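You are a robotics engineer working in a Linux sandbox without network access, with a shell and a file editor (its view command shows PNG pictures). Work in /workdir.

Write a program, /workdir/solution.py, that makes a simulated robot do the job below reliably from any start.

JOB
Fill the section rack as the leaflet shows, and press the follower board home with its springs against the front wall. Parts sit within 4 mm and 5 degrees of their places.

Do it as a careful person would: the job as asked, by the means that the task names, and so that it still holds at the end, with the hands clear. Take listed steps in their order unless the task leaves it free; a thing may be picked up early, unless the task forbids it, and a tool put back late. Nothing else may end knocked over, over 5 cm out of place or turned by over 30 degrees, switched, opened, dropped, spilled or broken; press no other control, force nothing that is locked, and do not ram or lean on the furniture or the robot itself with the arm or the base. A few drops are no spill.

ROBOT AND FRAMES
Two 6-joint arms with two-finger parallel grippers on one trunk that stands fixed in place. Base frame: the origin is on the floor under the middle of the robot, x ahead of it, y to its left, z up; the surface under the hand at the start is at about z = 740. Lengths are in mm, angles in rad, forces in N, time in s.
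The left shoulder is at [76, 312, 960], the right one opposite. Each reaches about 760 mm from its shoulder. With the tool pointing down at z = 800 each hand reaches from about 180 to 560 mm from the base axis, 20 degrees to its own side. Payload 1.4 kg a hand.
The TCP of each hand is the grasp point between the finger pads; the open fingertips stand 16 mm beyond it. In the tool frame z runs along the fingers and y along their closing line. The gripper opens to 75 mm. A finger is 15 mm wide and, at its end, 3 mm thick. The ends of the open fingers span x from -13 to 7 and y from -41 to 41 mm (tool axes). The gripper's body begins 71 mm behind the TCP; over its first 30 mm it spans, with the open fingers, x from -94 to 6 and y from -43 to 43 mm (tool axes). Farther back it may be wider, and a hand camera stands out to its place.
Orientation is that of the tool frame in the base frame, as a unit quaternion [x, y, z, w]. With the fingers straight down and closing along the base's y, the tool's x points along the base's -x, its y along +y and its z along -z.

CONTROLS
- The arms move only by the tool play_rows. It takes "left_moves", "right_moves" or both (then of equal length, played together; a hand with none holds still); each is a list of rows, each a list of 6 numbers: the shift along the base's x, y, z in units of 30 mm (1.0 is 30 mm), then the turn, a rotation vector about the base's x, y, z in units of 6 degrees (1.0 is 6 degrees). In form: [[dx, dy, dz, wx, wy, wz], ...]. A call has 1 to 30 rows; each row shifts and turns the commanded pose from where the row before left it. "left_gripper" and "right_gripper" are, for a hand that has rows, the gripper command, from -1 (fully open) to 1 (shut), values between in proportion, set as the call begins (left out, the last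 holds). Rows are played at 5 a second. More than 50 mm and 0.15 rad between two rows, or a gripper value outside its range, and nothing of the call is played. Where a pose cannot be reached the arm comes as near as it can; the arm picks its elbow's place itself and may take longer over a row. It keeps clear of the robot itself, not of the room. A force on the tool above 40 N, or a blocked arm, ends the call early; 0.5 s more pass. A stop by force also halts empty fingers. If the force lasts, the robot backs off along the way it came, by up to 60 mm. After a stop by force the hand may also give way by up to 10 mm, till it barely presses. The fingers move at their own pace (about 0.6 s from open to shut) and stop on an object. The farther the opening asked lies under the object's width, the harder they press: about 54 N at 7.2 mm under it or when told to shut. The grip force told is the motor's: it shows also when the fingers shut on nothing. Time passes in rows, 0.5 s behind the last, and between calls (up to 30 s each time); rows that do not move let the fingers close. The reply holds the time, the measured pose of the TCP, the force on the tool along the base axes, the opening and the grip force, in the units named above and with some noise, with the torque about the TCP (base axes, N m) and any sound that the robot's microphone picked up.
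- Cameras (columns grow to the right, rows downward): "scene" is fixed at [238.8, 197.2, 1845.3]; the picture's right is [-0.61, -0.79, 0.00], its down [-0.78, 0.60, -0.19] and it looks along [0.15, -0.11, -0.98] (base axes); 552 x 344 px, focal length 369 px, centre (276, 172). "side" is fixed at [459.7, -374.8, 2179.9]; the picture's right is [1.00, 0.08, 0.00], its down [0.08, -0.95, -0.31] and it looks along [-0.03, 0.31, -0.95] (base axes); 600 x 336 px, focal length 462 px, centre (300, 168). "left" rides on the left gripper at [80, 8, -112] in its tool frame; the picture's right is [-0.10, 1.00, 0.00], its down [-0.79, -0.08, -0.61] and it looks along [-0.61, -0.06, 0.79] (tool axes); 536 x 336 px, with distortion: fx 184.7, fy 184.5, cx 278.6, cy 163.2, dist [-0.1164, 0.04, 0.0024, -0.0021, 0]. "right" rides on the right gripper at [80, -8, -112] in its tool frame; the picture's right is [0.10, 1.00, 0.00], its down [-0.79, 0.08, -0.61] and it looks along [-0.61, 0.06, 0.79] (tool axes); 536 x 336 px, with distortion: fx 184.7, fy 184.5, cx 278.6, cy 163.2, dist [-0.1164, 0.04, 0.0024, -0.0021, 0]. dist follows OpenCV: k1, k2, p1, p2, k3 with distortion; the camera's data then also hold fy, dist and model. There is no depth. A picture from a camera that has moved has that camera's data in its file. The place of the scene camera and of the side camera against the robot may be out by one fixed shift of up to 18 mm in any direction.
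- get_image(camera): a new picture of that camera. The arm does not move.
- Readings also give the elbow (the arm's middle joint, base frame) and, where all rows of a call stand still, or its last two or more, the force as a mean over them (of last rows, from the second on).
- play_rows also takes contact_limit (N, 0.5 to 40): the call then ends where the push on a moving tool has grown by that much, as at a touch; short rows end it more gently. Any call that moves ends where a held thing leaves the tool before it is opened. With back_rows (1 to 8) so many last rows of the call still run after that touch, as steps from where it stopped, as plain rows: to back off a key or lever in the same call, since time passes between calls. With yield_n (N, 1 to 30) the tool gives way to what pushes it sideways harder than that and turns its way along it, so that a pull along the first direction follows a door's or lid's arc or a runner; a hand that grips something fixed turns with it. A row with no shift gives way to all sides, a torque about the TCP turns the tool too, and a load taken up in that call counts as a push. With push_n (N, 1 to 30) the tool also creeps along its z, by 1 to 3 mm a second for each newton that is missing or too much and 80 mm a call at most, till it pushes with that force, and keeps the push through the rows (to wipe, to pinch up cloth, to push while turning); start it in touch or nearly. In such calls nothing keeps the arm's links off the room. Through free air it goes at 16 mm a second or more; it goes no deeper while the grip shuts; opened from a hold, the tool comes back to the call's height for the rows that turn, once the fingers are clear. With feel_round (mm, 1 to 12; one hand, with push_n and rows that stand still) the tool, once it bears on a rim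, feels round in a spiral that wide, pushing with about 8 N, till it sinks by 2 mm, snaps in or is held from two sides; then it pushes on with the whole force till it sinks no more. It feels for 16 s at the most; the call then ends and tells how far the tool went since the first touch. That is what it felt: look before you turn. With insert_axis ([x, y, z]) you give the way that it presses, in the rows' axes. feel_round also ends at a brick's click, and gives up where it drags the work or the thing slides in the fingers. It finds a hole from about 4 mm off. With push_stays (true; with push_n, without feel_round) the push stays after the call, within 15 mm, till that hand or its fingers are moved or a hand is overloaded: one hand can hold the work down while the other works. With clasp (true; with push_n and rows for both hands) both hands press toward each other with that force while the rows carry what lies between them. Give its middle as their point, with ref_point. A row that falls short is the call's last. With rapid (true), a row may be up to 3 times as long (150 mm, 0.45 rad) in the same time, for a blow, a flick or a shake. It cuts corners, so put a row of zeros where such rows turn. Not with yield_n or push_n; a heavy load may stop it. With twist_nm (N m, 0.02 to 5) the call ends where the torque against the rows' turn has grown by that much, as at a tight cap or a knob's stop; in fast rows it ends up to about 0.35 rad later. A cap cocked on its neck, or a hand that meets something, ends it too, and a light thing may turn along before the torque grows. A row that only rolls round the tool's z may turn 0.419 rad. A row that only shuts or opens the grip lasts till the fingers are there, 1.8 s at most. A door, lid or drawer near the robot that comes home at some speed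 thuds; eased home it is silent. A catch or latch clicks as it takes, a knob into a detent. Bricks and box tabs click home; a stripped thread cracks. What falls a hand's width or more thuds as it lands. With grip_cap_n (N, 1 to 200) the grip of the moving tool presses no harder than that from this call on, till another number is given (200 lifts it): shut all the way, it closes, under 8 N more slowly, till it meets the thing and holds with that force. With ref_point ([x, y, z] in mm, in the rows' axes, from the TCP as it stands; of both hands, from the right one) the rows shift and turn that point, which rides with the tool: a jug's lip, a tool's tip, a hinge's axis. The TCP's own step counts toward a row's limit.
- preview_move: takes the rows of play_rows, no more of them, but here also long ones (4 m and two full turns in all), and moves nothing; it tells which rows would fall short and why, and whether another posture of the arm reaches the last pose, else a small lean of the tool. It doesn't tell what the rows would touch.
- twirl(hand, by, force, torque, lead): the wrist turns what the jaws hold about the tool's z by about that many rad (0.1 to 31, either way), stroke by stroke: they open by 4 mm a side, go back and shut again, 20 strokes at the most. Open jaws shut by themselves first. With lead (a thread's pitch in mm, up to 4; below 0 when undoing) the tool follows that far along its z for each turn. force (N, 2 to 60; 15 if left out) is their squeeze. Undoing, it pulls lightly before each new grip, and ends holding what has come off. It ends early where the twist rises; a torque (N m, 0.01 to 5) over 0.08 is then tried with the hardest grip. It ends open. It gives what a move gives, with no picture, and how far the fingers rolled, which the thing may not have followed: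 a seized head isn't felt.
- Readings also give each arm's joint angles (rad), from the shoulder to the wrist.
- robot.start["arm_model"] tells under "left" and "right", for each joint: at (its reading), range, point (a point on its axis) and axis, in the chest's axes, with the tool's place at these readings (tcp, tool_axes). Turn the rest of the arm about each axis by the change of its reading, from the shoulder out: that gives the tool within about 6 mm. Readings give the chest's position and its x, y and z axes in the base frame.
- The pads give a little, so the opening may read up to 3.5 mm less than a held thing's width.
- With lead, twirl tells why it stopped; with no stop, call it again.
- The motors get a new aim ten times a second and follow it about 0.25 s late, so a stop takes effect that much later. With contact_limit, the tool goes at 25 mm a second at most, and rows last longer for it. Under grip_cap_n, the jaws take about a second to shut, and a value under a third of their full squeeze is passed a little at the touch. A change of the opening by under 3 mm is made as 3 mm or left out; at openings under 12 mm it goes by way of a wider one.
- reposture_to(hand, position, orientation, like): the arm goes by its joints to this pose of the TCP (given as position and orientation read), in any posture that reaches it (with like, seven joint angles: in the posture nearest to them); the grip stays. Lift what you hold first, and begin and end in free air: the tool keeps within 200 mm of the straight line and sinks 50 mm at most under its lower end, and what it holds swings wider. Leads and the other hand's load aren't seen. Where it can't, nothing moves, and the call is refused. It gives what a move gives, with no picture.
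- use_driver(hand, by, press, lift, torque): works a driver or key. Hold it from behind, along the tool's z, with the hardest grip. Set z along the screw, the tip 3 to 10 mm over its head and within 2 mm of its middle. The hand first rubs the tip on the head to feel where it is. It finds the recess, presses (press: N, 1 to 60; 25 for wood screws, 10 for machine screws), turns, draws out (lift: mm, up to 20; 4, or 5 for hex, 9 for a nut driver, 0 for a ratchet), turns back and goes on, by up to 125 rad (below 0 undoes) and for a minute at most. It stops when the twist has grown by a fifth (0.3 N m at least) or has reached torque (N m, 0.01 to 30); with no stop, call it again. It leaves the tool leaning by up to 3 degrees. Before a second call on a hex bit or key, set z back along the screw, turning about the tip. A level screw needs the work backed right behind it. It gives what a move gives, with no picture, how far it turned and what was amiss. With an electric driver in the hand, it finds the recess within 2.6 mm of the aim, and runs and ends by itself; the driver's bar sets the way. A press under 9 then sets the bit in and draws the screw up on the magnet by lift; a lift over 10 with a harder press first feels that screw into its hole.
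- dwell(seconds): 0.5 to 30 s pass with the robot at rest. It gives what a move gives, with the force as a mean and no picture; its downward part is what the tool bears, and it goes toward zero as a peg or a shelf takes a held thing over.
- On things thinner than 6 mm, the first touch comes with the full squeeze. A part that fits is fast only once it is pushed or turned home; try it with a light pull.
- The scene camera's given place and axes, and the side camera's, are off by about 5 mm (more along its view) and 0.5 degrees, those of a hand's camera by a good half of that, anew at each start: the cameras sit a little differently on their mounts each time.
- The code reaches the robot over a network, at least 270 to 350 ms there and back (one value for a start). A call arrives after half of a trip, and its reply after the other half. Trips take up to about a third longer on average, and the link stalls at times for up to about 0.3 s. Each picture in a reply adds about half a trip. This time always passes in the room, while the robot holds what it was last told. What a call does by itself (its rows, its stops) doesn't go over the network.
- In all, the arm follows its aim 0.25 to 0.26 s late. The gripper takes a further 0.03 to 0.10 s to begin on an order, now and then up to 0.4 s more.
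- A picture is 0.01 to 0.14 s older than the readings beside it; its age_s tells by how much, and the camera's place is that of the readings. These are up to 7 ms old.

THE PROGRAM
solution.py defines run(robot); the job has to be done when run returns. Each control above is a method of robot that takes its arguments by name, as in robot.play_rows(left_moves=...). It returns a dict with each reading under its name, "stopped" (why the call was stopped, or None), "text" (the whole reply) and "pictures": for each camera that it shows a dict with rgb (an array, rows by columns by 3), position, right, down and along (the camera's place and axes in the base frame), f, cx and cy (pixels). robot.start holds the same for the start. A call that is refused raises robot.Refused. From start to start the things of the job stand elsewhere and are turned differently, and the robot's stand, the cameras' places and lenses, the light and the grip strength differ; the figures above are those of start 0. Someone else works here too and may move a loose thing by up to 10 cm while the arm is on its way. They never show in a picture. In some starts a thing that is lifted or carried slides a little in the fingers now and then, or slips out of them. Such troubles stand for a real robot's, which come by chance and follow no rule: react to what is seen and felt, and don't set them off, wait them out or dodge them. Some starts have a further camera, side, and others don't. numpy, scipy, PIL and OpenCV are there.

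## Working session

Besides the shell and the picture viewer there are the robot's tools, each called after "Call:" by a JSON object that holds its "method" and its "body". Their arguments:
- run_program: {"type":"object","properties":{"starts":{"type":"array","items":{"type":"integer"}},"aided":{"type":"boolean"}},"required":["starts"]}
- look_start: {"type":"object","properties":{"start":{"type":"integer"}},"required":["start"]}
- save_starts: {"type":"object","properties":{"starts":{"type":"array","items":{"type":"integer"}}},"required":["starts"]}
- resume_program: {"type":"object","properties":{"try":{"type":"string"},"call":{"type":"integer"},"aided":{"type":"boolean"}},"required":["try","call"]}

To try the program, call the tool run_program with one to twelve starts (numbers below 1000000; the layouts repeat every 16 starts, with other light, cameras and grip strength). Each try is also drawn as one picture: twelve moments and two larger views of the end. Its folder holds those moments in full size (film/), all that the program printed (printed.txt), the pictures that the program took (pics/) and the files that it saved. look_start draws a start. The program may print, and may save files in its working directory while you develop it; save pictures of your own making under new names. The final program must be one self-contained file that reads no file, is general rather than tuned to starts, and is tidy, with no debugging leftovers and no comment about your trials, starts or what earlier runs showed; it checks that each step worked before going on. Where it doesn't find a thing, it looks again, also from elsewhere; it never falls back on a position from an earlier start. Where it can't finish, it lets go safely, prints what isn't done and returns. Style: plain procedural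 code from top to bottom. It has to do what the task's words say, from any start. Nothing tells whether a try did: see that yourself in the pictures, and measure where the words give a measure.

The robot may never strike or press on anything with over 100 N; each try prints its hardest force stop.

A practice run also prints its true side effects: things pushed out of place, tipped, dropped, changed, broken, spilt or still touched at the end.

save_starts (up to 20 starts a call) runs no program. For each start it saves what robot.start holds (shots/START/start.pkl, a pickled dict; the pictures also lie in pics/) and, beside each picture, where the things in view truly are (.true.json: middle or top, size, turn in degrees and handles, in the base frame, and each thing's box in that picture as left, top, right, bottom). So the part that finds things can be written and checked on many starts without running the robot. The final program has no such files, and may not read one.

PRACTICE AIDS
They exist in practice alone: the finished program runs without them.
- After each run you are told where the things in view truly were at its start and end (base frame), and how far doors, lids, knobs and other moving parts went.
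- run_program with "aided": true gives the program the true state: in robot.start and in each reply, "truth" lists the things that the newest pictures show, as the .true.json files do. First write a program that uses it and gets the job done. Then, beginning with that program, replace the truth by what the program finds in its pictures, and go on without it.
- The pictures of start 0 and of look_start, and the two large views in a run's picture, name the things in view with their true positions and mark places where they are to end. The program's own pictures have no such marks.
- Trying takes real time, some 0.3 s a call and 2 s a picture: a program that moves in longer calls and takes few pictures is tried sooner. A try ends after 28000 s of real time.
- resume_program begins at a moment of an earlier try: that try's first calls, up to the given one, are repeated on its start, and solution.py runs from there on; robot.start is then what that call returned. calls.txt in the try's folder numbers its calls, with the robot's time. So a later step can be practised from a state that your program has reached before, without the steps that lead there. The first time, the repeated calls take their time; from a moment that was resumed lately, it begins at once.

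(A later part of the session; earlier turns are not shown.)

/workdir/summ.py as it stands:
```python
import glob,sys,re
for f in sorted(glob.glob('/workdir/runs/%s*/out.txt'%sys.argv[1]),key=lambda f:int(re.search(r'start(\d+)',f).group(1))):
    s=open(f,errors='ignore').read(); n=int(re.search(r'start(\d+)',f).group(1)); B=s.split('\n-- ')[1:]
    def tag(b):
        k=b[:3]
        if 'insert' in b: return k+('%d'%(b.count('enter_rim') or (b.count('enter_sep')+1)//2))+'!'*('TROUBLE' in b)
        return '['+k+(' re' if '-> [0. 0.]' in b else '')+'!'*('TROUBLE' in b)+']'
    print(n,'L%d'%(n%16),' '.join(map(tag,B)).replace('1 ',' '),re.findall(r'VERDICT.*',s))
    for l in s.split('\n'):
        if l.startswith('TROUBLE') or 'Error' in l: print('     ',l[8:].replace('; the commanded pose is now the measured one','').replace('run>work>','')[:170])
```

Call:
{"method": "run_program", "body": {"starts": [221,222,223,224,225,226,227,228,229,230,231,232], "aided": true}}

```text
start 221: the program ran to its end; ended at 1436 s after 591 calls; force stops 0; side effects: none; picture: runs/068_start221/film.png
truly, at the start (base frame, mm): section rack middle [431.0, 11.0, 798.0], turned -87.0 degrees; separator middle [425.0, 389.0, 792.0], turned 0.0 degrees; separator middle [425.0, 356.0, 792.0], turned 0.0 degrees; separator middle [425.0, 321.0, 792.0], turned 0.0 degrees; comb section middle [521.0, 237.0, 794.0], turned -88.0 degrees; comb section middle [506.0, -247.0, 794.0], turned -99.0 degrees; comb section middle [436.0, 223.0, 794.0], turned -97.0 degrees; comb section middle [420.0, -251.0, 794.0], turned -93.0 degrees; comb section middle [346.0, 226.0, 794.0], turned -88.0 degrees; comb section middle [334.0, -218.0, 794.0], turned -90.0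 degrees; comb section middle [268.0, 237.0, 794.0], turned -89.0 degrees; comb section middle [245.0, -208.0, 794.0], turned -82.0 degrees; sprung follower board middle [425.0, -354.0, 802.0], turned -180.0 degrees
truly, at the end (base frame, mm): section rack middle [413.0, -3.0, 798.0], turned -87.0 degrees; separator middle [372.0, -6.0, 800.0], turned -87.0 degrees; separator middle [425.0, -3.0, 800.0], turned -87.0 degrees; separator middle [476.0, 0.0, 800.0], turned -87.0 degrees; comb section middle [342.0, 48.0, 800.0], turned 93.0 degrees; comb section middle [349.0, -60.0, 800.0], turned -87.0 degrees; comb section middle [499.0, 57.0, 800.0], turned 93.0 degrees; comb section middle [505.0, -51.0, 800.0], turned 93.0 degrees; comb section middle [448.0, 54.0, 800.0], turned 93.0 degrees; comb section middle [454.0, -54.0, 800.0], turned -87.0 degrees; comb section middle [394.0, 51.0, 800.0], turned 93.0 degrees; comb section middle [400.0, -57.0, 800.0], turned 93.0 degrees; sprung follower board middle [311.0, -9.0, 801.0], turned -87.0 degrees

start 222: the program ran to its end; ended at 1274 s after 546 calls; force stops 0; side effects: none; picture: runs/068_start222/film.png
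truly, at the start (base frame, mm): section rack middle [400.0, -49.0, 798.0], turned -92.0 degrees; separator middle [425.0, 339.0, 792.0], turned 0.0 degrees; separator middle [425.0, 306.0, 792.0], turned 0.0 degrees; separator middle [425.0, 271.0, 792.0], turned 0.0 degrees; comb section middle [505.0, 185.0, 794.0], turned -96.0 degrees; comb section middle [517.0, -300.0, 794.0], turned -90.0 degrees; comb section middle [429.0, 167.0, 794.0], turned -94.0 degrees; comb section middle [439.0, -274.0, 794.0], turned -79.0 degrees; comb section middle [350.0, 168.0, 794.0], turned -82.0 degrees; comb section middle [355.0, -303.0, 794.0], turned -86.0 degrees; comb section middle [233.0, 193.0, 794.0], turned -93.0 degrees; comb section middle [241.0, -267.0, 794.0], turned -98.0 degrees; sprung follower board middle [425.0, -404.0, 802.0], turned -180.0 degrees
truly, at the end (base frame, mm): section rack middle [400.0, -49.0, 798.0], turned -92.0 degrees; separator middle [463.0, -52.0, 800.0], turned -92.0 degrees; separator middle [411.0, -49.0, 800.0], turned -92.0 degrees; separator middle [360.0, -48.0, 800.0], turned -92.0 degrees; comb section middle [332.0, -100.0, 800.0], turned 88.0 degrees; comb section middle [439.0, 5.0, 800.0], turned -92.0 degrees; comb section middle [336.0, 8.0, 800.0], turned 88.0 degrees; comb section middle [487.0, -106.0, 800.0], turned 88.0 degrees; comb section middle [490.0, 2.0, 800.0], turned -92.0 degrees; comb section middle [436.0, -104.0, 800.0], turned 88.0 degrees; comb section middle [387.0, 6.0, 800.0], turned -92.0 degrees; comb section middle [384.0, -103.0, 800.0], turned -92.0 degrees; sprung follower board middle [298.0, -45.0, 801.0], turned -92.0 degrees

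start 223: the program ran to its end; ended at 1659 s after 695 calls; force stops 0; side effects: none; picture: runs/068_start223/film.png
truly, at the start (base frame, mm): section rack middle [485.0, 102.0, 798.0], turned -94.0 degrees; separator middle [525.0, 489.0, 792.0], turned 0.0 degrees; separator middle [525.0, 456.0, 792.0], turned 0.0 degrees; separator middle [525.0, 421.0, 792.0], turned 0.0 degrees; comb section middle [685.0, 230.0, 794.0], turned -89.0 degrees; comb section middle [675.0, -135.0, 794.0], turned -89.0 degrees; comb section middle [539.0, 304.0, 794.0], turned -94.0 degrees; comb section middle [584.0, -130.0, 794.0], turned -87.0 degrees; comb section middle [463.0, 326.0, 794.0], turned -86.0 degrees; comb section middle [456.0, -106.0, 794.0], turned -90.0 degrees; comb section middle [351.0, 328.0, 794.0], turned -90.0 degrees; comb section middle [360.0, -145.0, 794.0], turned -121.0 degrees; sprung follower board middle [525.0, -254.0, 802.0], turned -180.0 degrees; divider middle [405.0, -798.0, 800.0], turned 0.0 degrees
truly, at the end (base frame, mm): section rack middle [470.0, 116.0, 798.0], turned -94.0 degrees; separator middle [533.0, 111.0, 800.0], turned -94.0 degrees; separator middle [430.0, 119.0, 800.0], turned -94.0 degrees; separator middle [481.0, 115.0, 800.0], turned -94.0 degrees; comb section middle [408.0, 176.0, 800.0], turned 86.0 degrees; comb section middle [400.0, 67.0, 800.0], turned 86.0 degrees; comb section middle [512.0, 168.0, 800.0], turned -94.0 degrees; comb section middle [459.0, 171.0, 800.0], turned 86.0 degrees; comb section middle [555.0, 56.0, 800.0], turned -94.0 degrees; comb section middle [451.0, 63.0, 800.0], turned -94.0 degrees; comb section middle [562.0, 165.0, 800.0], turned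 86.0 degrees; comb section middle [504.0, 60.0, 800.0], turned -94.0 degrees; sprung follower board middle [368.0, 124.0, 801.0], turned -94.0 degrees

start 224: the program ran to its end; ended at 1656 s after 711 calls; force stops 0; side effects: none; picture: runs/068_start224/film.png
truly, at the start (base frame, mm): section rack middle [501.0, 31.0, 798.0], turned 3.0 degrees; separator middle [475.0, 439.0, 792.0], turned 0.0 degrees; separator middle [475.0, 406.0, 792.0], turned 0.0 degrees; separator middle [475.0, 371.0, 792.0], turned 0.0 degrees; comb section middle [625.0, 242.0, 794.0], turned -67.0 degrees; comb section middle [648.0, -176.0, 794.0], turned -82.0 degrees; comb section middle [508.0, 280.0, 794.0], turned -81.0 degrees; comb section middle [498.0, -173.0, 794.0], turned -80.0 degrees; comb section middle [396.0, 282.0, 794.0], turned -97.0 degrees; comb section middle [403.0, -178.0, 794.0], turned -89.0 degrees; comb section middle [299.0, 291.0, 794.0], turned -68.0 degrees; comb section middle [306.0, -75.0, 794.0], turned -100.0 degrees; sprung follower board middle [475.0, -304.0, 802.0], turned -180.0 degrees
truly, at the end (base frame, mm): section rack middle [492.0, 35.0, 798.0], turned 2.0 degrees; separator middle [491.0, 46.0, 800.0], turned 2.0 degrees; separator middle [488.0, 98.0, 800.0], turned 2.0 degrees; separator middle [493.0, -6.0, 800.0], turned 2.0 degrees; comb section middle [440.0, -34.0, 800.0], turned 2.0 degrees; comb section middle [548.0, -29.0, 800.0], turned -178.0 degrees; comb section middle [541.0, 126.0, 800.0], turned -178.0 degrees; comb section middle [546.0, 23.0, 800.0], turned -178.0 degrees; comb section middle [433.0, 121.0, 800.0], turned -178.0 degrees; comb section middle [438.0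, 18.0, 800.0], turned -178.0 degrees; comb section middle [435.0, 69.0, 800.0], turned -178.0 degrees; comb section middle [543.0, 74.0, 800.0], turned 3.0 degrees; sprung follower board middle [497.0, -67.0, 801.0], turned 2.0 degrees

start 225: the program ran to its end; ended at 1472 s after 628 calls; force stops 0; side effects: none; picture: runs/068_start225/film.png
truly, at the start (base frame, mm): section rack middle [486.0, 77.0, 798.0], turned -90.0 degrees; separator middle [475.0, 489.0, 792.0], turned 0.0 degrees; separator middle [475.0, 456.0, 792.0], turned 0.0 degrees; separator middle [475.0, 421.0, 792.0], turned 0.0 degrees; comb section middle [561.0, 332.0, 794.0], turned -93.0 degrees; comb section middle [580.0, -123.0, 794.0], turned -92.0 degrees; comb section middle [476.0, 334.0, 794.0], turned -82.0 degrees; comb section middle [487.0, -129.0, 794.0], turned -88.0 degrees; comb section middle [398.0, 310.0, 794.0], turned -86.0 degrees; comb section middle [402.0, -158.0, 794.0], turned -102.0 degrees; comb section middle [329.0, 268.0, 794.0], turned -91.0 degrees; comb section middle [298.0, -12.0, 794.0], turned -75.0 degrees; sprung follower board middle [475.0, -254.0, 802.0], turned -180.0 degrees; divider middle [355.0, -798.0, 800.0], turned 0.0 degrees
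truly, at the end (base frame, mm): section rack middle [475.0, 60.0, 798.0], turned -90.0 degrees; separator middle [538.0, 60.0, 800.0], turned -90.0 degrees; separator middle [435.0, 60.0, 800.0], turned -90.0 degrees; separator middle [487.0, 60.0, 800.0], turned -90.0 degrees; comb section middle [461.0, 115.0, 800.0], turned -90.0 degrees; comb section middle [407.0, 114.0, 800.0], turned -90.0 degrees; comb section middle [564.0, 116.0, 800.0], turned 90.0 degrees; comb section middle [460.0, 6.0, 800.0], turned -90.0 degrees; comb section middle [564.0, 7.0, 800.0], turned 90.0 degrees; comb section middle [409.0, 5.0, 800.0], turned -90.0 degrees; comb section middle [513.0, 115.0, 800.0], turned 90.0 degrees; comb section middle [513.0, 7.0, 800.0], turned -90.0 degrees; sprung follower board middle [373.0, 60.0, 801.0], turned -90.0 degrees

start 226: the program ran to its end; ended at 1367 s after 585 calls; force stops 0; side effects: none; picture: runs/068_start226/film.png
truly, at the start (base frame, mm): section rack middle [481.0, 37.0, 798.0], turned -99.0 degrees; separator middle [475.0, 439.0, 792.0], turned 0.0 degrees; separator middle [475.0, 406.0, 792.0], turned 0.0 degrees; separator middle [475.0, 371.0, 792.0], turned 0.0 degrees; comb section middle [603.0, 273.0, 794.0], turned -66.0 degrees; comb section middle [621.0, -177.0, 794.0], turned -118.0 degrees; comb section middle [497.0, 266.0, 794.0], turned -93.0 degrees; comb section middle [517.0, -205.0, 794.0], turned -86.0 degrees; comb section middle [397.0, 265.0, 794.0], turned -80.0 degrees; comb section middle [443.0, -215.0, 794.0], turned -95.0 degrees; comb section middle [306.0, 277.0, 794.0], turned -79.0 degrees; comb section middle [303.0, -189.0, 794.0], turned -70.0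 degrees; sprung follower board middle [475.0, -304.0, 802.0], turned -180.0 degrees
truly, at the end (base frame, mm): section rack middle [478.0, 41.0, 798.0], turned -99.0 degrees; separator middle [439.0, 47.0, 800.0], turned -99.0 degrees; separator middle [489.0, 38.0, 800.0], turned -99.0 degrees; separator middle [540.0, 30.0, 800.0], turned -99.0 degrees; comb section middle [421.0, 106.0, 800.0], turned -99.0 degrees; comb section middle [403.0, -1.0, 800.0], turned -100.0 degrees; comb section middle [507.0, -18.0, 800.0], turned -100.0 degrees; comb section middle [455.0, -11.0, 800.0], turned 81.0 degrees; comb section middle [575.0, 80.0, 800.0], turned 81.0 degrees; comb section middle [557.0, -28.0, 800.0], turned -100.0 degrees; comb section middle [525.0, 89.0, 800.0], turned 81.0 degrees; comb section middle [473.0, 97.0, 800.0], turned -100.0 degrees; sprung follower board middle [377.0, 58.0, 801.0], turned -100.0 degrees

start 227: the program ran to its end; ended at 1548 s after 667 calls; force stops 0; side effects: none; picture: runs/068_start227/film.png
truly, at the start (base frame, mm): section rack middle [448.0, -11.0, 798.0], turned -81.0 degrees; separator middle [425.0, 389.0, 792.0], turned 0.0 degrees; separator middle [425.0, 356.0, 792.0], turned 0.0 degrees; separator middle [425.0, 321.0, 792.0], turned 0.0 degrees; comb section middle [570.0, 219.0, 794.0], turned -69.0 degrees; comb section middle [578.0, -240.0, 794.0], turned -91.0 degrees; comb section middle [429.0, 204.0, 794.0], turned -81.0 degrees; comb section middle [455.0, -238.0, 794.0], turned -77.0 degrees; comb section middle [352.0, 227.0, 794.0], turned -92.0 degrees; comb section middle [353.0, -228.0, 794.0], turned -86.0 degrees; comb section middle [237.0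, 223.0, 794.0], turned -80.0 degrees; comb section middle [254.0, -197.0, 794.0], turned 176.0 degrees; sprung follower board middle [425.0, -354.0, 802.0], turned -180.0 degrees
truly, at the end (base frame, mm): section rack middle [434.0, 11.0, 798.0], turned -82.0 degrees; separator middle [497.0, 19.0, 800.0], turned -82.0 degrees; separator middle [395.0, 5.0, 800.0], turned -82.0 degrees; separator middle [445.0, 13.0, 800.0], turned -82.0 degrees; comb section middle [376.0, -53.0, 800.0], turned -82.0 degrees; comb section middle [413.0, 63.0, 800.0], turned -82.0 degrees; comb section middle [515.0, 77.0, 800.0], turned -82.0 degrees; comb section middle [530.0, -31.0, 800.0], turned 98.0 degrees; comb section middle [464.0, 70.0, 800.0], turned 98.0 degrees; comb section middle [479.0, -37.0, 800.0], turned 98.0 degrees; comb section middle [361.0, 56.0, 800.0], turned -82.0 degrees; comb section middle [428.0, -45.0, 800.0], turned -82.0 degrees; sprung follower board middle [333.0, -3.0, 801.0], turned -82.0 degrees

start 228: the program ran to its end; ended at 1437 s after 612 calls; force stops 0; side effects: none; picture: runs/068_start228/film.png
truly, at the start (base frame, mm): section rack middle [440.0, 129.0, 798.0], turned -89.0 degrees; separator middle [425.0, 539.0, 792.0], turned 0.0 degrees; separator middle [425.0, 506.0, 792.0], turned 0.0 degrees; separator middle [425.0, 471.0, 792.0], turned 0.0 degrees; comb section middle [542.0, 345.0, 794.0], turned 153.0 degrees; comb section middle [539.0, -91.0, 794.0], turned -103.0 degrees; comb section middle [429.0, 326.0, 794.0], turned -104.0 degrees; comb section middle [448.0, -78.0, 794.0], turned -90.0 degrees; comb section middle [345.0, 341.0, 794.0], turned -82.0 degrees;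 comb section middle [349.0, -112.0, 794.0], turned 108.0 degrees; comb section middle [240.0, 387.0, 794.0], turned -97.0 degrees; comb section middle [240.0, -99.0, 794.0], turned -120.0 degrees; sprung follower board middle [425.0, -204.0, 802.0], turned -180.0 degrees
truly, at the end (base frame, mm): section rack middle [439.0, 131.0, 798.0], turned -88.0 degrees; separator middle [502.0, 134.0, 800.0], turned -88.0 degrees; separator middle [451.0, 132.0, 800.0], turned -88.0 degrees; separator middle [399.0, 129.0, 800.0], turned -88.0 degrees; comb section middle [479.0, 79.0, 800.0], turned 92.0 degrees; comb section middle [371.0, 182.0, 800.0], turned -88.0 degrees; comb section middle [526.0, 189.0, 800.0], turned 92.0 degrees; comb section middle [375.0, 74.0, 800.0], turned -88.0 degrees; comb section middle [530.0, 81.0, 800.0], turned 92.0 degrees; comb section middle [426.0, 76.0, 800.0], turned 92.0 degrees; comb section middle [475.0, 188.0, 800.0], turned 92.0 degrees; comb section middle [423.0, 186.0, 800.0], turned -88.0 degrees; sprung follower board middle [337.0, 127.0, 801.0], turned -88.0 degrees; divider middle [305.0, -748.0, 800.0], turned 0.0 degrees; mini frame middle [480.0, -743.0, 799.0], turned 0.0 degrees

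start 229: the program ran to its end; ended at 1347 s after 588 calls; force stops 0; side effects: none; picture: runs/068_start229/film.png
truly, at the start (base frame, mm): section rack middle [360.0, 40.0, 798.0], turned -90.0 degrees; separator middle [375.0, 439.0, 792.0], turned 0.0 degrees; separator middle [375.0, 406.0, 792.0], turned 0.0 degrees; separator middle [375.0, 371.0, 792.0], turned 0.0 degrees; comb section middle [463.0, 286.0, 794.0], turned -93.0 degrees; comb section middle [491.0, -180.0, 794.0], turned 84.0 degrees; comb section middle [379.0, 270.0, 794.0], turned -76.0 degrees; comb section middle [394.0, -193.0, 794.0], turned -81.0 degrees; comb section middle [292.0, 239.0, 794.0], turned -96.0 degrees; comb section middle [305.0, -166.0, 794.0], turned -90.0 degrees; comb section middle [195.0, 262.0, 794.0], turned -81.0 degrees; comb section middle [231.0, -137.0, 796.0], turned -39.0 degrees; sprung follower board middle [375.0, -304.0, 802.0], turned 180.0 degrees; leaflet middle [641.0, 161.0, 873.0], turned -98.0 degrees
truly, at the end (base frame, mm): section rack middle [360.0, 40.0, 798.0], turned -90.0 degrees; separator middle [320.0, 39.0, 800.0], turned -90.0 degrees; separator middle [371.0, 39.0, 800.0], turned -90.0 degrees; separator middle [423.0, 40.0, 800.0], turned -90.0 degrees; comb section middle [448.0, -13.0, 800.0], turned 90.0 degrees; comb section middle [398.0, -14.0, 800.0], turned 90.0 degrees; comb section middle [397.0, 95.0, 800.0], turned 90.0 degrees; comb section middle [346.0, -15.0, 800.0], turned 90.0 degrees; comb section middle [449.0, 95.0, 800.0], turned 90.0 degrees; comb section middle [295.0, -15.0, 800.0], turned -90.0 degrees; comb section middle [295.0, 94.0, 800.0], turned -90.0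 degrees; comb section middle [346.0, 95.0, 800.0], turned -90.0 degrees; sprung follower board middle [259.0, 40.0, 801.0], turned -90.0 degrees; leaflet middle [641.0, 161.0, 873.0], turned -98.0 degrees

start 230: the program ran to its end; ended at 1631 s after 657 calls; force stops 0; side effects: none; picture: runs/068_start230/film.png
truly, at the start (base frame, mm): section rack middle [401.0, 150.0, 798.0], turned -86.0 degrees; separator middle [425.0, 539.0, 792.0], turned 0.0 degrees; separator middle [425.0, 506.0, 792.0], turned 0.0 degrees; separator middle [425.0, 471.0, 792.0], turned 0.0 degrees; comb section middle [543.0, 362.0, 794.0], turned -117.0 degrees; comb section middle [551.0, -55.0, 794.0], turned 156.0 degrees; comb section middle [426.0, 354.0, 794.0], turned -92.0 degrees; comb section middle [433.0, -85.0, 794.0], turned -86.0 degrees; comb section middle [343.0, 356.0, 794.0], turned -84.0 degrees; comb section middle [340.0, -98.0, 794.0], turned -83.0 degrees; comb section middle [250.0, 402.0, 794.0], turned -91.0 degrees; comb section middle [246.0, -93.0, 794.0], turned -95.0 degrees; sprung follower board middle [425.0, -204.0, 802.0], turned -180.0 degrees
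truly, at the end (base frame, mm): section rack middle [401.0, 150.0, 798.0], turned -86.0 degrees; separator middle [412.0, 150.0, 800.0], turned 94.0 degrees; separator middle [464.0, 155.0, 800.0], turned -86.0 degrees; separator middle [361.0, 148.0, 800.0], turned -86.0 degrees; comb section middle [391.0, 96.0, 800.0], turned 94.0 degrees; comb section middle [332.0, 201.0, 800.0], turned -86.0 degrees; comb section middle [486.0, 210.0, 800.0], turned 94.0 degrees; comb section middle [339.0, 92.0, 800.0], turned -87.0 degrees; comb section middle [493.0, 102.0, 800.0], turned 94.0 degrees; comb section middle [442.0, 98.0, 800.0], turned -86.0 degrees; comb section middle [435.0, 207.0, 800.0], turned 94.0 degrees; comb section middle [383.0, 204.0, 800.0], turned -86.0 degrees; sprung follower board middle [299.0, 144.0, 801.0], turned -86.0 degrees; divider middle [305.0, -748.0, 800.0], turned 0.0 degrees; mini frame middle [480.0, -743.0, 799.0], turned 0.0 degrees
Taking a fresh look, since the right arm has been stopped (stopped in row 6 (right hand): the held thing left the tool; the commanded pose is now the measured one).

start 231: the program ran to its end; ended at 1492 s after 627 calls; force stops 0; side effects: none; picture: runs/068_start231/film.png
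truly, at the start (base frame, mm): section rack middle [451.0, 54.0, 798.0], turned -93.0 degrees; separator middle [425.0, 439.0, 792.0], turned 0.0 degrees; separator middle [425.0, 406.0, 792.0], turned 0.0 degrees; separator middle [425.0, 371.0, 792.0], turned 0.0 degrees; comb section middle [500.0, 265.0, 794.0], turned -90.0 degrees; comb section middle [576.0, -165.0, 794.0], turned -76.0 degrees; comb section middle [433.0, 280.0, 794.0], turned -91.0 degrees; comb section middle [442.0, -201.0, 794.0], turned -73.0 degrees; comb section middle [342.0, 266.0, 794.0], turned -85.0 degrees; comb section middle [347.0, -158.0, 794.0], turned -84.0 degrees; comb section middle [233.0, 233.0, 794.0], turned -76.0 degrees; comb section middle [232.0, -74.0, 794.0], turned -86.0 degrees; sprung follower board middle [425.0, -304.0, 802.0], turned -180.0 degrees
truly, at the end (base frame, mm): section rack middle [448.0, 52.0, 798.0], turned -94.0 degrees; separator middle [408.0, 55.0, 800.0], turned -94.0 degrees; separator middle [511.0, 47.0, 800.0], turned -94.0 degrees; separator middle [459.0, 50.0, 800.0], turned 86.0 degrees; comb section middle [437.0, 108.0, 800.0], turned 87.0 degrees; comb section middle [377.0, 3.0, 800.0], turned -94.0 degrees; comb section middle [540.0, 101.0, 800.0], turned 86.0 degrees; comb section middle [430.0, -1.0, 800.0], turned 86.0 degrees; comb section middle [533.0, -8.0, 800.0], turned 86.0 degrees; comb section middle [483.0, -3.0, 800.0], turned -94.0 degrees; comb section middle [386.0, 111.0, 800.0], turned -93.0 degrees; comb section middle [489.0, 104.0, 800.0], turned 86.0 degrees; sprung follower board middle [346.0, 58.0, 801.0], turned -94.0 degrees

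start 232: the program ran to its end; ended at 1561 s after 697 calls; force stops 0; side effects: none; picture: runs/068_start232/film.png
truly, at the start (base frame, mm): section rack middle [406.0, -10.0, 798.0], turned 169.0 degrees; separator middle [425.0, 389.0, 792.0], turned 0.0 degrees; separator middle [425.0, 356.0, 792.0], turned 0.0 degrees; separator middle [425.0, 321.0, 792.0], turned 0.0 degrees; comb section middle [510.0, 227.0, 794.0], turned -92.0 degrees; comb section middle [545.0, -252.0, 794.0], turned -93.0 degrees; comb section middle [434.0, 206.0, 794.0], turned -91.0 degrees; comb section middle [470.0, -265.0, 794.0], turned -98.0 degrees; comb section middle [360.0, 224.0, 794.0], turned -83.0 degrees; comb section middle [347.0, -263.0, 794.0], turned -85.0 degrees; comb section middle [249.0, 242.0, 794.0], turned 25.0 degrees; comb section middle [223.0, -244.0, 794.0], turned -92.0 degrees; sprung follower board middle [425.0, -354.0, 802.0], turned -180.0 degrees
truly, at the end (base frame, mm): section rack middle [396.0, -10.0, 798.0], turned 172.0 degrees; separator middle [402.0, 30.0, 800.0], turned -8.0 degrees; separator middle [387.0, -72.0, 800.0], turned -8.0 degrees; separator middle [395.0, -22.0, 800.0], turned -8.0 degrees; comb section middle [452.0, -3.0, 800.0], turned 172.0 degrees; comb section middle [337.0, -39.0, 800.0], turned -8.0 degrees; comb section middle [444.0, -54.0, 800.0], turned -9.0 degrees; comb section middle [329.0, -90.0, 800.0], turned -8.0 degrees; comb section middle [344.0, 11.0, 800.0], turned -8.0 degrees; comb section middle [437.0, -106.0, 800.0], turned -8.0 degrees; comb section middle [351.0, 62.0, 800.0], turned -8.0 degrees; comb section middle [458.0, 47.0, 800.0], turned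 -8.0 degrees; sprung follower board middle [411.0, 90.0, 801.0], turned 172.0 degrees
```

```bash
cd /workdir && python3 summ.py 068 && python3 t91.py '068'
```

```text
221 L13 [rac] sep sep sep sec sec sec sec sec sec sec sec fol [pus] ['VERDICT [2.5 0.  0. ] [1, 1, 1, 1, 2, 1, 2, 2, 2, 2, 1, 1]']
222 L14 sep sep sep sec sec sec sec sec sec sec sec fol1 ['VERDICT [1.3 0.  0. ] [1, 0, 1, 0, 1, 1, 1, 0, 1, 0, 1, 1]']
223 L15 [rac] sep sep sep sec sec sec sec sec [sec] sec [sec] sec [sec] sec fol [pus] ['VERDICT [1.6 0.  0. ] [1, 0, 0, 1, 1, 2, 1, 0, 1, 1, 1, 1]']
224 L0 [sec] [rac] sep sep sep sec sec sec sec sec sec3 sec [sec] sec2 [fol] fol [pus] ['VERDICT [2.4 0.  1. ] [2, 1, 1, 2, 2, 2, 2, 0, 1, 1, 1, 2]']
225 L1 [sec] [rac] sep sep sep sec sec sec sec sec sec sec sec fol [pus] ['VERDICT [2.2 0.  0. ] [1, 1, 0, 2, 2, 1, 2, 1, 0, 2, 1, 1]']
226 L2 [rac] sep sep sep sec sec2 sec sec sec sec sec sec fol [pus] ['VERDICT [2.3 0.  1. ] [1, 1, 1, 2, 2, 2, 1, 1, 1, 1, 2, 1]']
227 L3 [rac] sep sep sep2 sec sec2 sec sec sec4 sec sec sec fol [pus] ['VERDICT [1.4 0.  0. ] [1, 0, 1, 1, 1, 1, 1, 1, 1, 0, 1, 1]']
228 L4 [rac] sep sep sep sec sec sec sec sec sec sec sec fol [pus] ['VERDICT [1.9 0.  0. ] [1, 1, 1, 1, 2, 2, 2, 1, 0, 1, 0, 1]']
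229 L5 sep sep sep sec sec2 sec sec sec sec sec [sec] sec fol1 ['VERDICT [1.4 0.  0. ] [1, 1, 1, 1, 1, 1, 1, 1, 1, 1, 1, 1]']
230 L6 sep sep sep sec sec sec sec sec sec sec [sec] sec fol0! fol1 ['VERDICT [1.5 0.  1. ] [1, 1, 1, 1, 0, 1, 1, 1, 1, 1, 1, 2]']
      the right arm has been stopped (stopped in row 6 (right hand): the held thing left the tool) in fill_rack>insert>travel>follow>play
231 L7 [rac] [rac] sep sep sep sec sec sec sec sec sec sec sec fol [pus] ['VERDICT [2.8 0.  1. ] [1, 1, 0, 1, 1, 1, 3, 1, 0, 0, 2, 2]']
232 L8 [rac] sep3 sep2 sep sec sec sec sec sec sec2 sec sec fol [pus] [pus] ['VERDICT [1.6 0.  1. ] [0, 1, 0, 1, 1, 1, 0, 0, 1, 1, 1, 2]']
attempts [ 0 34  2] []
first 38 37
   foot x -5.0:1/1 -3.0:4/4 -2.0:7/7 -1.0:15/15 0.0:7/8 1.0:3/3
   foot y -1.5:1/1 -1.0:13/13 -0.5:10/10 0.0:7/7 0.5:1/1 1.0:2/2 1.5:1/1 2.0:1/1
   x err -2.0:2/2 -1.0:12/12 0.0:17/18 1.0:4/4 2.0:2/2
   yaw -0.5:4/4 -0.3:7/8 -0.1:21/21 0.1:4/4 0.3:1/1
second 37 35
   foot x -3.0:0/2 -1.0:4/4 0.0:25/25 1.0:6/6
   foot y -1.5:2/2 -1.0:10/12 -0.5:10/10 0.0:7/7 0.5:6/6
   x err -2.0:2/2 -1.0:16/16 0.0:13/14 1.0:4/5
   yaw -0.3:5/5 -0.1:28/28 0.1:2/3 0.3:0/1
third 2 1
   foot x -3.0:0/1 -1.0:1/1
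   foot y -0.5:1/1 0.5:0/1
   x err 0.0:1/2
   yaw -0.3:1/1 -0.1:0/1
```

```bash
cd /workdir && awk '/-- follower/{f=1} f' runs/068_start230/out.txt | cut -c1-330 | head -60; ls runs/068_start230 | grep -v look_ | grep -v ov_ | head -50
```

```text
-- follower 9 at [ 430. -207.] right cost 1.8 G [ 14.5  -0.  110. ] [ -0.  30. 180.] -> [  0. -98.] 0 t 1328.6
   87 grab      82 c [360.4   0.1  62.2] z 8.1..8.2 rot [-0.2 -0.2 86.3] T [354.8  -0.8  62. ] tilt 0 foot 8 R 401 150 -86
      grip 9.6
   88 lift      95 c [360.1  -7.3  81.9] z 25.4..30.4 rot [-1.8  0.3 86.3] T [355.3  -7.8  81. ] tilt 2 foot 24 R 401 150 -86
  !! play_rows stopped in row 6 (right hand): the held thing left the tool; the commanded pose is now the measured one ["right joints allow a turn about the tool's z of: [1.92, -2.269]", 'stopped in row 6 (right hand): the held thing left the tool; the commanded pose is now the measured one'] [array([ 17.,   3., 111.,  39.,  98.
TROUBLE the right arm has been stopped (stopped in row 6 (right hand): the held thing left the tool; the commanded pose is now the measured one) in run>work>fill_rack>insert>travel>follow>play
PRINT Taking a fresh look, since the right arm has been stopped (stopped in row 6 (right hand): the held thing left the tool; the commanded pose is now the measured one).
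STATE s15 t 1349.0 calls 543
stock 18 views rac(404,154,-86) fol(408,-206,180)
   l dq [ 0.1  0.1 -0.2 -2.9  1.2  1.6] sag [ 0.6 -0.3  0.3] base [-10.1   2.9  -0.4   0.   -0.   -0. ] mount [ 1.2 -0.1  1. ] [-0.2 -0.  -0. ]
   r dq [ 0.2  0.8 -0.5 -0.2 -0.2  2.2] sag [0.4 0.1 0.1] base [ 2.3 -0.3 -1.9 -0.  -0.   0. ] mount [-1.3 -0.6  1.3] [ 0.2 -0.   0.2]
STATE s16 t 1461.7 calls 587
   89 seat_part 78/73/76 c [-55.8 -65.9  58.9] z 3.8..6.0 rot [-0.3 -1.  -0.5] T [-55.7 -65.3  60. ] tilt 0 foot 6 R 401 150 -86
STATE s17 t 1481.5 calls 593
-- follower 12 at [ 408. -207.] right cost 1.7 G [ 14.5  -0.  110. ] [ -0.  30. 180.] -> [  0. -98.] 0 t 1489.5
   90 grab      74 c [359.  -21.7  62.3] z 8.3..8.3 rot [-0.  -0.  85.8] T [353.3 -21.7  62. ] tilt 0 foot 8 R 401 150 -86
      grip 9.6
   91 lift      95 c [359.3 -28.5  83.1] z 27.3..30.9 rot [-1.1  0.3 85.8] T [353.9 -27.8  82. ] tilt 1 foot 26 R 401 150 -86
   92 insert    79/72 c [   9.3 -101.5  186.5] z 131.3..133.7 rot [-0.7  0.6 -0.1] T [   6.6 -106.7  187. ] tilt 1 foot 132 R 401 150 -86
   93 line_up   81/65 c [  0.1 -98.4 179.9] z 121.6..130.4 rot [ 0.2  2.3 -0.3] T [  -2.3 -104.1  180. ] tilt 2 foot 122 R 401 150 -86
      lined     c [  -0.8 -100.2  179.8] z 121.0..130.8 rot [-0.2  2.6  0. ] q3 65
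   94 enter_rim 77/76 c [   2.2 -103.   155.9] z 101.8..102.1 rot [-0.4 -0.1  0.2] T [   0.4 -109.3  157. ] tilt 1 foot 102 R 401 150 -86
   95 sinks_fre 80/71 c [  2.  -99.1 140.7] z 85.4..88.0 rot [-0.3 -0.7  0.2] T [  -0.3 -105.2  142. ] tilt 1 foot 87 R 401 150 -86
      let go c [  0.6 -97.6  72.6] z 18.4..18.8 rot [ 0.1 -0.1 -0. ] open 17
   96 seat_part 82/68/82/89 c [  0.4 -96.5  60.8] z 6.8..6.9 rot [-0.2 -0.   0.3] T [  -0.1 -102.2   61. ] tilt 0 foot 7 R 401 150 -86
   97 press     78/77 c [  0.3 -97.   60.7] z 6.5..7.0 rot [-0.8 -0.1  0.3] T [  -0.1 -102.2   61. ] tilt 0 foot 7 R 401 150 -86
   98 seat_part 79/82/72/86 c [  0.6 -97.1  60.6] z 6.2..7.1 rot [-1.  -0.2  0.3] T [  -1.1 -102.2   61. ] tilt 0 foot 7 R 401 150 -86
STATE s18 t 1600.8 calls 644
STATE s19 t 1621.4 calls 650
VERDICT [1.5 0.  1. ] [1, 1, 1, 1, 0, 1, 1, 1, 1, 1, 1, 2]
calls.txt
film
film.png
out.txt
pics
printed.txt
s1.pkl
s10.pkl
s11.pkl
s12.pkl
s13.pkl
s14.pkl
s15.pkl
s16.pkl
s17.pkl
s18.pkl
s19.pkl
s2.pkl
s3.pkl
s4.pkl
s5.pkl
s6.pkl
s7.pkl
s8.pkl
s9.pkl
solution.py
stock_16.pkl
stock_2.pkl
```

View /workdir/runs/068_start230/film.png

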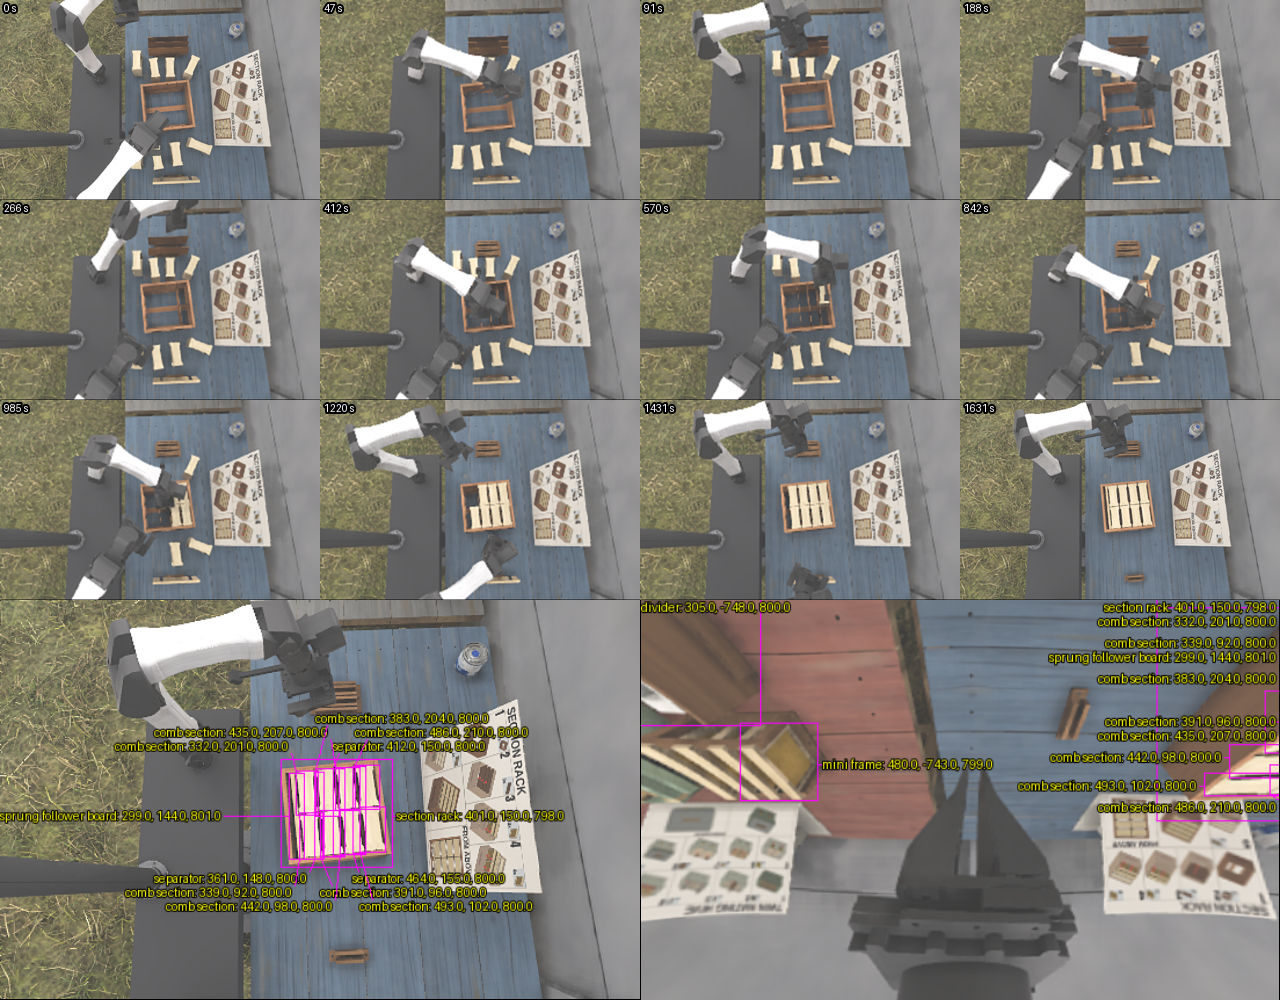

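```bash
cd /workdir && cat src/30_vision.py
```

```text
# ---------------------------------------------------------------- pictures

def project(view, X):
    """Pixels of points in the camera's frame, and their derivatives by those points."""
    z = np.maximum(X[:, 2], 1.0)
    x, y = X[:, 0] / z, X[:, 1] / z
    k1, k2, p1, p2, k3 = view['dist']
    r2 = np.minimum(x * x + y * y, 9.0)
    g, dg = 1 + r2 * (k1 + r2 * (k2 + r2 * k3)), 2 * (k1 + r2 * (2 * k2 + 3 * r2 * k3))
    uv = np.c_[x * g + 2 * p1 * x * y + p2 * (r2 + 2 * x * x), y * g + p1 * (r2 + 2 * y * y) + 2 * p2 * x * y]
    a, b, c = g + dg * x * x, dg * x * y, g + dg * y * y
    D = np.stack([np.c_[a, b, -a * x - b * y], np.c_[b, c, -b * x - c * y]], 1) / z[:, None, None]
    return uv * view['focal'] + view['centre'], D * view['focal'][:, None]


def camera_of(picture):
    axes = np.array([picture['right'], picture['down'], picture['along']]).T
    return pose(Rotation.from_matrix(axes).as_matrix(), picture['position'])


def smoothed(rgb):
    image = cv2.GaussianBlur(rgb.astype(np.float32), (0, 0), 0.6)
    return image * (190 / np.percentile(image, 97))


def make_view(W, hand, picture):
    """A hand camera's picture with the arms' joints and the pixels that its own gripper leaves free."""
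    joints = dict(W['joints'])
    joints[hand] = backward(hand, camera_of(picture) @ inverse(W['mount'][hand]))
    view = {'hand': hand, 'joints': joints, 'opening': dict(W['opening']), 'image': smoothed(picture['rgb']),
            'dist': picture['dist'], 'focal': np.array([picture['f'], picture['fy']]),
            'centre': np.array([picture['cx'], picture['cy']]) - 0.5}
    free = np.ones(view['image'].shape[:2], np.uint8)
    body = [(x, y, z) for x in (-40, 8) for y in (-46, 46) for z in (-62, -125)]
    to_camera = inverse(W['mount'][hand] @ twist(W['cal'][hand][MOUNT]))
    for points in (finger_points(-1, W['opening'][hand]), finger_points(1, W['opening'][hand]), body):
        uv = project(view, apply(to_camera, points))[0]
        cv2.fillConvexPoly(free, cv2.convexHull(np.round(uv).astype(np.int32)), 0)
    view['free'] = cv2.erode(free, np.ones((7, 7), np.uint8), borderValue=0)
    return view


def pixels_at(image, uv):
    u, v = np.clip(uv + 0.5, 0, np.subtract(image.shape[1::-1], 1)).astype(int).T
    return image[v, u]


def is_free(view, uv):
    return pixels_at(view['free'], uv) > 0


def is_hidden(points, eye, solids, beyond=1.0):
    """Which rays from the eye meet one of the solids (boxes, pose) before they reach their points."""
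    hidden = np.zeros(len(points), bool)
    for boxes, M in solids:
        back = inverse(M)
        start = apply(back, [eye])
        ray = (apply(back, points) - start + 1e-9).T[:, None]
        t0, t1 = (boxes[:, 0] + 0.2 - start).T[..., None] / ray, (boxes[:, 1] - 0.2 - start).T[..., None] / ray
        enter, leave = np.minimum(t0, t1).max(0), np.maximum(t0, t1).min(0)
        hidden |= ((enter < leave) & (leave > 0) & (enter < beyond)).any(0)
    return hidden


def is_doubled(uv, normal, length, owner, edge):
    """Which points of a thing fall on another of its edges that shows at a larger scale."""
    a, b = cKDTree(uv).query_pairs(6, output_type='ndarray').T
    same = ((owner[a] == owner[b]) & (edge[a] != edge[b]) & (np.abs((normal[a] * normal[b]).sum(1)) > 0.95)
            & (np.abs(((uv[a] - uv[b]) * normal[a]).sum(1)) < 1))
    return np.isin(np.arange(len(uv)), np.where(length[a] < length[b], a, b)[same])


def find_edges(view, uv, normal, style, reach):
    """Offset (px) of the likeliest picture edge along each normal, and a weight for it."""
    steps = np.arange(-np.ceil(reach.max()) - 2.5, np.ceil(reach.max()) + 2.6, 0.5)
    colour = 0
    for aside in (-1.2, 0, 1.2):
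        xy = uv[:, None] + normal[:, None] * steps[:, None] + aside * (normal[:, ::-1] * [1, -1])[:, None]
        xy = xy.astype(np.float32)
        colour = colour + cv2.remap(view['image'], xy[..., 0], xy[..., 1], cv2.INTER_LINEAR,
                                    borderMode=cv2.BORDER_REPLICATE) / 3
    change = colour[:, 6:-2] - colour[:, 2:-6]
    strength = np.linalg.norm(change, axis=2)
    strength = np.where(((style == TOP) & (reach > 3))[:, None] & (change[..., 0] > 0), 0.25 * strength, strength)
    groove = 1.5 * (colour[:, :-8, 0] + colour[:, 8:, 0] - 2 * colour[:, 4:-4, 0])
    strength = np.where((style == GROOVE)[:, None], np.maximum(groove, 0), strength)
    steps = steps[5:-5]
    before, here, after = strength[:, :-2], strength[:, 1:-1], strength[:, 2:]
    score = ((here >= before) & (here > after) & (np.abs(steps) <= reach[:, None])) * np.minimum(here, 40)
    score = score * np.exp(-(steps / reach[:, None]) ** 2)
    at = np.arange(len(uv)), score.argmax(1)
    fine = 0.25 * (before[at] - after[at]) / np.minimum(before[at] - 2 * here[at] + after[at], -1e-6)
    return steps[at[1]] + np.clip(fine, -0.25, 0.25), np.clip((here[at] - 5) / 14, 0, 1) * (score[at] > 0)


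# ---------------------------------------------------------------- the estimate of arms and things
# One Kalman filter holds both arms' calibrations and the poses of all things. A held thing's pose is
# kept in its tool's frame.

ARM_AT = {'left': slice(0, 27), 'right': slice(27, 54)}


def standing(kind, mm, degrees):
    """How unsure the pose of a thing is that stands on the table or in its stand."""
    sway = {'separator': 1.5, 'follower': 0.8}.get(kind, 0.05)
    return spread_of(mm, mm, 0.1, sway, 0.05, degrees)


def unsettle(W, things, frame, spread):
    """Allow for these things having moved together, by a twist of a frame given beside their poses."""
    A = np.zeros((len(W['cov']), 6))
    for thing in things:
        A[thing['at']] = carry(inverse(thing['pose']) @ frame) * spread
    W['cov'] = W['cov'] + A @ A.T


def put_at(W, thing, M, spread, frame=None):
    """Forget what was known of a thing's pose."""
    thing['pose'] = M
    W['cov'][thing['at'], :] = W['cov'][:, thing['at']] = 0
    unsettle(W, [thing], M if frame is None else frame, spread)


def add_thing(W, kind, M, spread):
    n = len(W['cov'])
    W['cov'] = np.pad(W['cov'], (0, 6))
    thing = {'at': slice(n, n + 6), 'kind': kind, 'hand': None, 'place': None, 'seen': (0, 0.0)}
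    put_at(W, thing, M, spread)
    W['things'].append(thing)
    return thing


def forget(W, things):
    kept = [t for t in W['things'] if t not in things]
    at = np.r_[tuple(ARM_AT.values()) + tuple(t['at'] for t in kept)]
    W['things'], W['cov'] = kept, W['cov'][np.ix_(at, at)]
    for number, thing in enumerate(kept):
        thing['at'] = slice(54 + 6 * number, 60 + 6 * number)


def rack_of(W):
    return W['things'][0]


def held_by(W, hand):
    return next((t for t in W['things'] if t['hand'] == hand), None)


def free_hands(W):
    return [hand for hand in HANDS if not held_by(W, hand)]


def placed(W):
    return [t for t in W['things'] if t['place'] is not None and not t['hand']]


def loose(W, kind=None):
    return [t for t in W['things'][1:] if t['place'] is None and not t['hand'] and kind in (None, t['kind'])]


def moved_to(W, thing, M, spread):
    """Note that a standing thing is now at about M. The rack takes its parts along."""
    things = [thing] + placed(W) * (thing['kind'] == 'rack')
    motion = twist(untwist(M @ inverse(thing['pose'])))
    for t in things:
        t['pose'] = motion @ t['pose']
    unsettle(W, things, M, spread)


def tool_of(W, hand):
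    return true_tool(hand, W['cal'][hand], W['joints'][hand])


def pose_of(W, thing):
    return tool_of(W, thing['hand']) @ thing['pose'] if thing['hand'] else thing['pose']


def eye_of(W, view):
    hand = view['hand']
    cal = W['cal'][hand]
    return true_tool(hand, cal, view['joints'][hand]) @ W['mount'][hand] @ twist(cal[MOUNT])


def tool_slopes(hand, cal, q):
    """The tool's twist in its own frame per unit of each calibration value."""
    moved = inverse(true_tool(hand, cal, q)) @ np.array([true_tool(hand, cal + d, q) for d in np.eye(len(cal)) * 1e-5])
    return np.c_[moved[:, :3, 3], moved[:, 2, 1], moved[:, 0, 2], moved[:, 1, 0]].T / 1e-5


def slopes_in(M, points, pull):
    """Change of pull . point per twist of the frame M, for points that ride in it."""
    local = pull @ M[:3, :3]
    return np.c_[local, np.cross(apply(inverse(M), points), local)]


def edge_points(W, view, things, dx):
    """The edge points of things that a view should show, with the estimate moved by dx."""
    hand = view['hand']
    if 'slopes' not in view:
        view['slopes'] = {h: tool_slopes(h, W['cal'][h], view['joints'][h]) for h in HANDS}
    cal = {h: W['cal'][h] + dx[ARM_AT[h]] for h in HANDS}
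    tools = {h: true_tool(h, cal[h], view['joints'][h]) for h in HANDS}
    eye = tools[hand] @ W['mount'][hand] @ twist(cal[hand][MOUNT])
    poses = {id(t): tools.get(t['hand'], np.eye(4)) @ t['pose'] @ twist(dx[t['at']]) for t in W['things']}
    frames = [poses[id(t)] for t in things]
    shapes = [SHAPES[t['kind']] for t in things]
    owner = np.repeat(np.arange(len(things)), [len(shape['edge']) for shape in shapes])
    points = np.concatenate([apply(M, shape['points']) for M, shape in zip(frames, shapes)])
    along = np.concatenate([shape['along'] @ M[:3, :3].T for M, shape in zip(frames, shapes)])
    style, edge = (np.concatenate([shape[key] for shape in shapes]) for key in ('style', 'edge'))
    X = apply(inverse(eye), points)
    uv, D = project(view, X)
    tangent = np.einsum('nij,nj->ni', D, along @ eye[:3, :3])
    length = np.linalg.norm(tangent, axis=1)
    keep = (X[:, 2] > 20) & (length > 0.15) & is_free(view, uv)
    solids = [(SHAPES[t['kind']]['boxes'], poses[id(t)]) for t in W['things']]
    solids += [(hand_boxes(view['opening'][h]), tools[h]) for h in HANDS if h != hand]
    keep[keep] = ~is_hidden(points[keep], eye[:3, 3], solids)
    for number, t in enumerate(things):
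        if t['kind'] == 'separator':
            # of a thin board's twin edges only the outline counts, and its ends don't when it is seen edge-on
            if abs(apply(inverse(frames[number]), [eye[:3, 3]])[0, 1]) < 30:
                keep &= (owner != number) | (np.abs(along @ frames[number][:3, 0]) > 0.9)
            mine = keep & (owner == number)
            keep[mine] = ~is_hidden(points[mine], eye[:3, 3], [(shapes[number]['boxes'], frames[number])], np.inf)
    normal = tangent[:, ::-1] * [-1, 1] / (length[:, None] + 1e-9)
    keep[keep] = ~is_doubled(uv[keep], normal[keep], length[keep], owner[keep], edge[keep])
    points, owner, normal = points[keep], owner[keep], normal[keep]
    pull = np.einsum('ni,nij->nj', normal, D[keep]) @ eye[:3, :3].T
    J = np.zeros((len(points), len(dx)))
    J[:, ARM_AT[hand]] = -slopes_in(tools[hand], points, pull) @ view['slopes'][hand]
    J[:, ARM_AT[hand]][:, MOUNT] = -slopes_in(eye, points, pull)
    for number, t in enumerate(things):
        mine, carrier = owner == number, t['hand']
        if carrier:
            J[mine, ARM_AT[carrier]] += slopes_in(tools[carrier], points[mine], pull[mine]) @ view['slopes'][carrier]
        J[mine, t['at']] = slopes_in(frames[number], points[mine], pull[mine])
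    return uv[keep], normal, style[keep], J, owner, edge[keep]


def fit(W, views, things, dx, reaches):
    """Move the estimate until the things' edges lie on those of the views.

    Returns the move, the new covariance, and each thing's count of points and share of matched ones."""
    prior = np.linalg.inv(W['cov'])
    for limit in reaches:
        rows = []
        for view in views:
            uv, normal, style, J, owner, edge = edge_points(W, view, things, dx)
            if len(uv):
                doubt = np.sqrt(((J @ W['cov']) * J).sum(1))
                reach = np.clip(3 * doubt + 1, 2, limit)
                offset, weight = find_edges(view, uv, normal, style, reach)
                # points of one edge share their errors
                _, group, size = np.unique(owner * 100 + edge, return_inverse=True, return_counts=True)
                rows.append((J, offset, weight, owner, reach, 1 / (0.25 + 0.06 * size[group])))
        if not rows:
            return dx, W['cov'], [(0, 0.0)] * len(things)
        J, offset, weight, owner, reach, trust = (np.concatenate(column) for column in zip(*rows))
        step = np.zeros_like(dx)
        for _ in range(4):
            w = trust * weight / (1 + ((offset - J @ step) / (reach / 3)) ** 2)
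            information = prior + J.T @ (J * w[:, None])
            step = np.linalg.solve(information, J.T @ (w * offset) - prior @ dx)
        dx = dx + step
    match = np.minimum(2 * weight, 1) * np.exp(-(offset - J @ step) ** 2)
    seen = [(int((owner == k).sum()), match[owner == k].sum() / max(1, (owner == k).sum())) for k in range(len(things))]
    return dx, np.linalg.inv(information), seen


def age_trims(W, joints):
    """The small remainder of an arm's calibration holds only near the posture where it was seen."""
    for hand in HANDS:
        keep = np.exp(-0.03 - np.linalg.norm(joints[hand] - W['trimmed_at'][hand]) / 0.4)
        at = slice(ARM_AT[hand].start + TRIM.start, ARM_AT[hand].stop)
        W['cal'][hand][TRIM] *= keep
        W['cov'][at, :] *= keep
        W['cov'][:, at] *= keep
        W['cov'][at, at] += np.diag((1 - keep ** 2) * TRIM_SPREAD ** 2)
    W['trimmed_at'] = joints


def merit(seen):
    return sum(count * (share - 0.3) for count, share in seen)


def is_seen(thing, least=0.45):
    count, share = thing['seen']
    return count >= 15 and share > least


def update(W, views, things, tries=1):
    """Take views of one moment into the estimate. Things that don't show where expected are left out."""
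    age_trims(W, views[0]['joints'])
    root = np.linalg.cholesky(W['cov'])
    starts = [root @ W['random'].normal(size=len(root)) * (k > 0) for k in range(tries)]
    dx, cov, seen = max((fit(W, views, things, start, (14, 9, 6, 4, 2.5, 2)) for start in starts),
                        key=lambda result: merit(result[2]))
    for thing, result in zip(things, seen):
        thing['seen'] = result
    good = [t for t in things if is_seen(t)]
    if good:
        dx, cov, _ = fit(W, views, good, dx, (2.5, 2))
        W['cov'] = (cov + cov.T) / 2
        for hand in HANDS:
            W['cal'][hand] += dx[ARM_AT[hand]]
        for thing in W['things']:
            thing['pose'] = thing['pose'] @ twist(dx[thing['at']])
    return merit(seen)


def fork(W):
    """A copy of the estimate to try something on."""
    return dict(W, cal={hand: W['cal'][hand].copy() for hand in HANDS}, cov=W['cov'].copy(),
                things=[dict(thing) for thing in W['things']])


def adopt(W, trial):
    for thing, copy in zip(W['things'], trial['things']):
        thing.update(copy)
    W.update(trial, things=W['things'])
```

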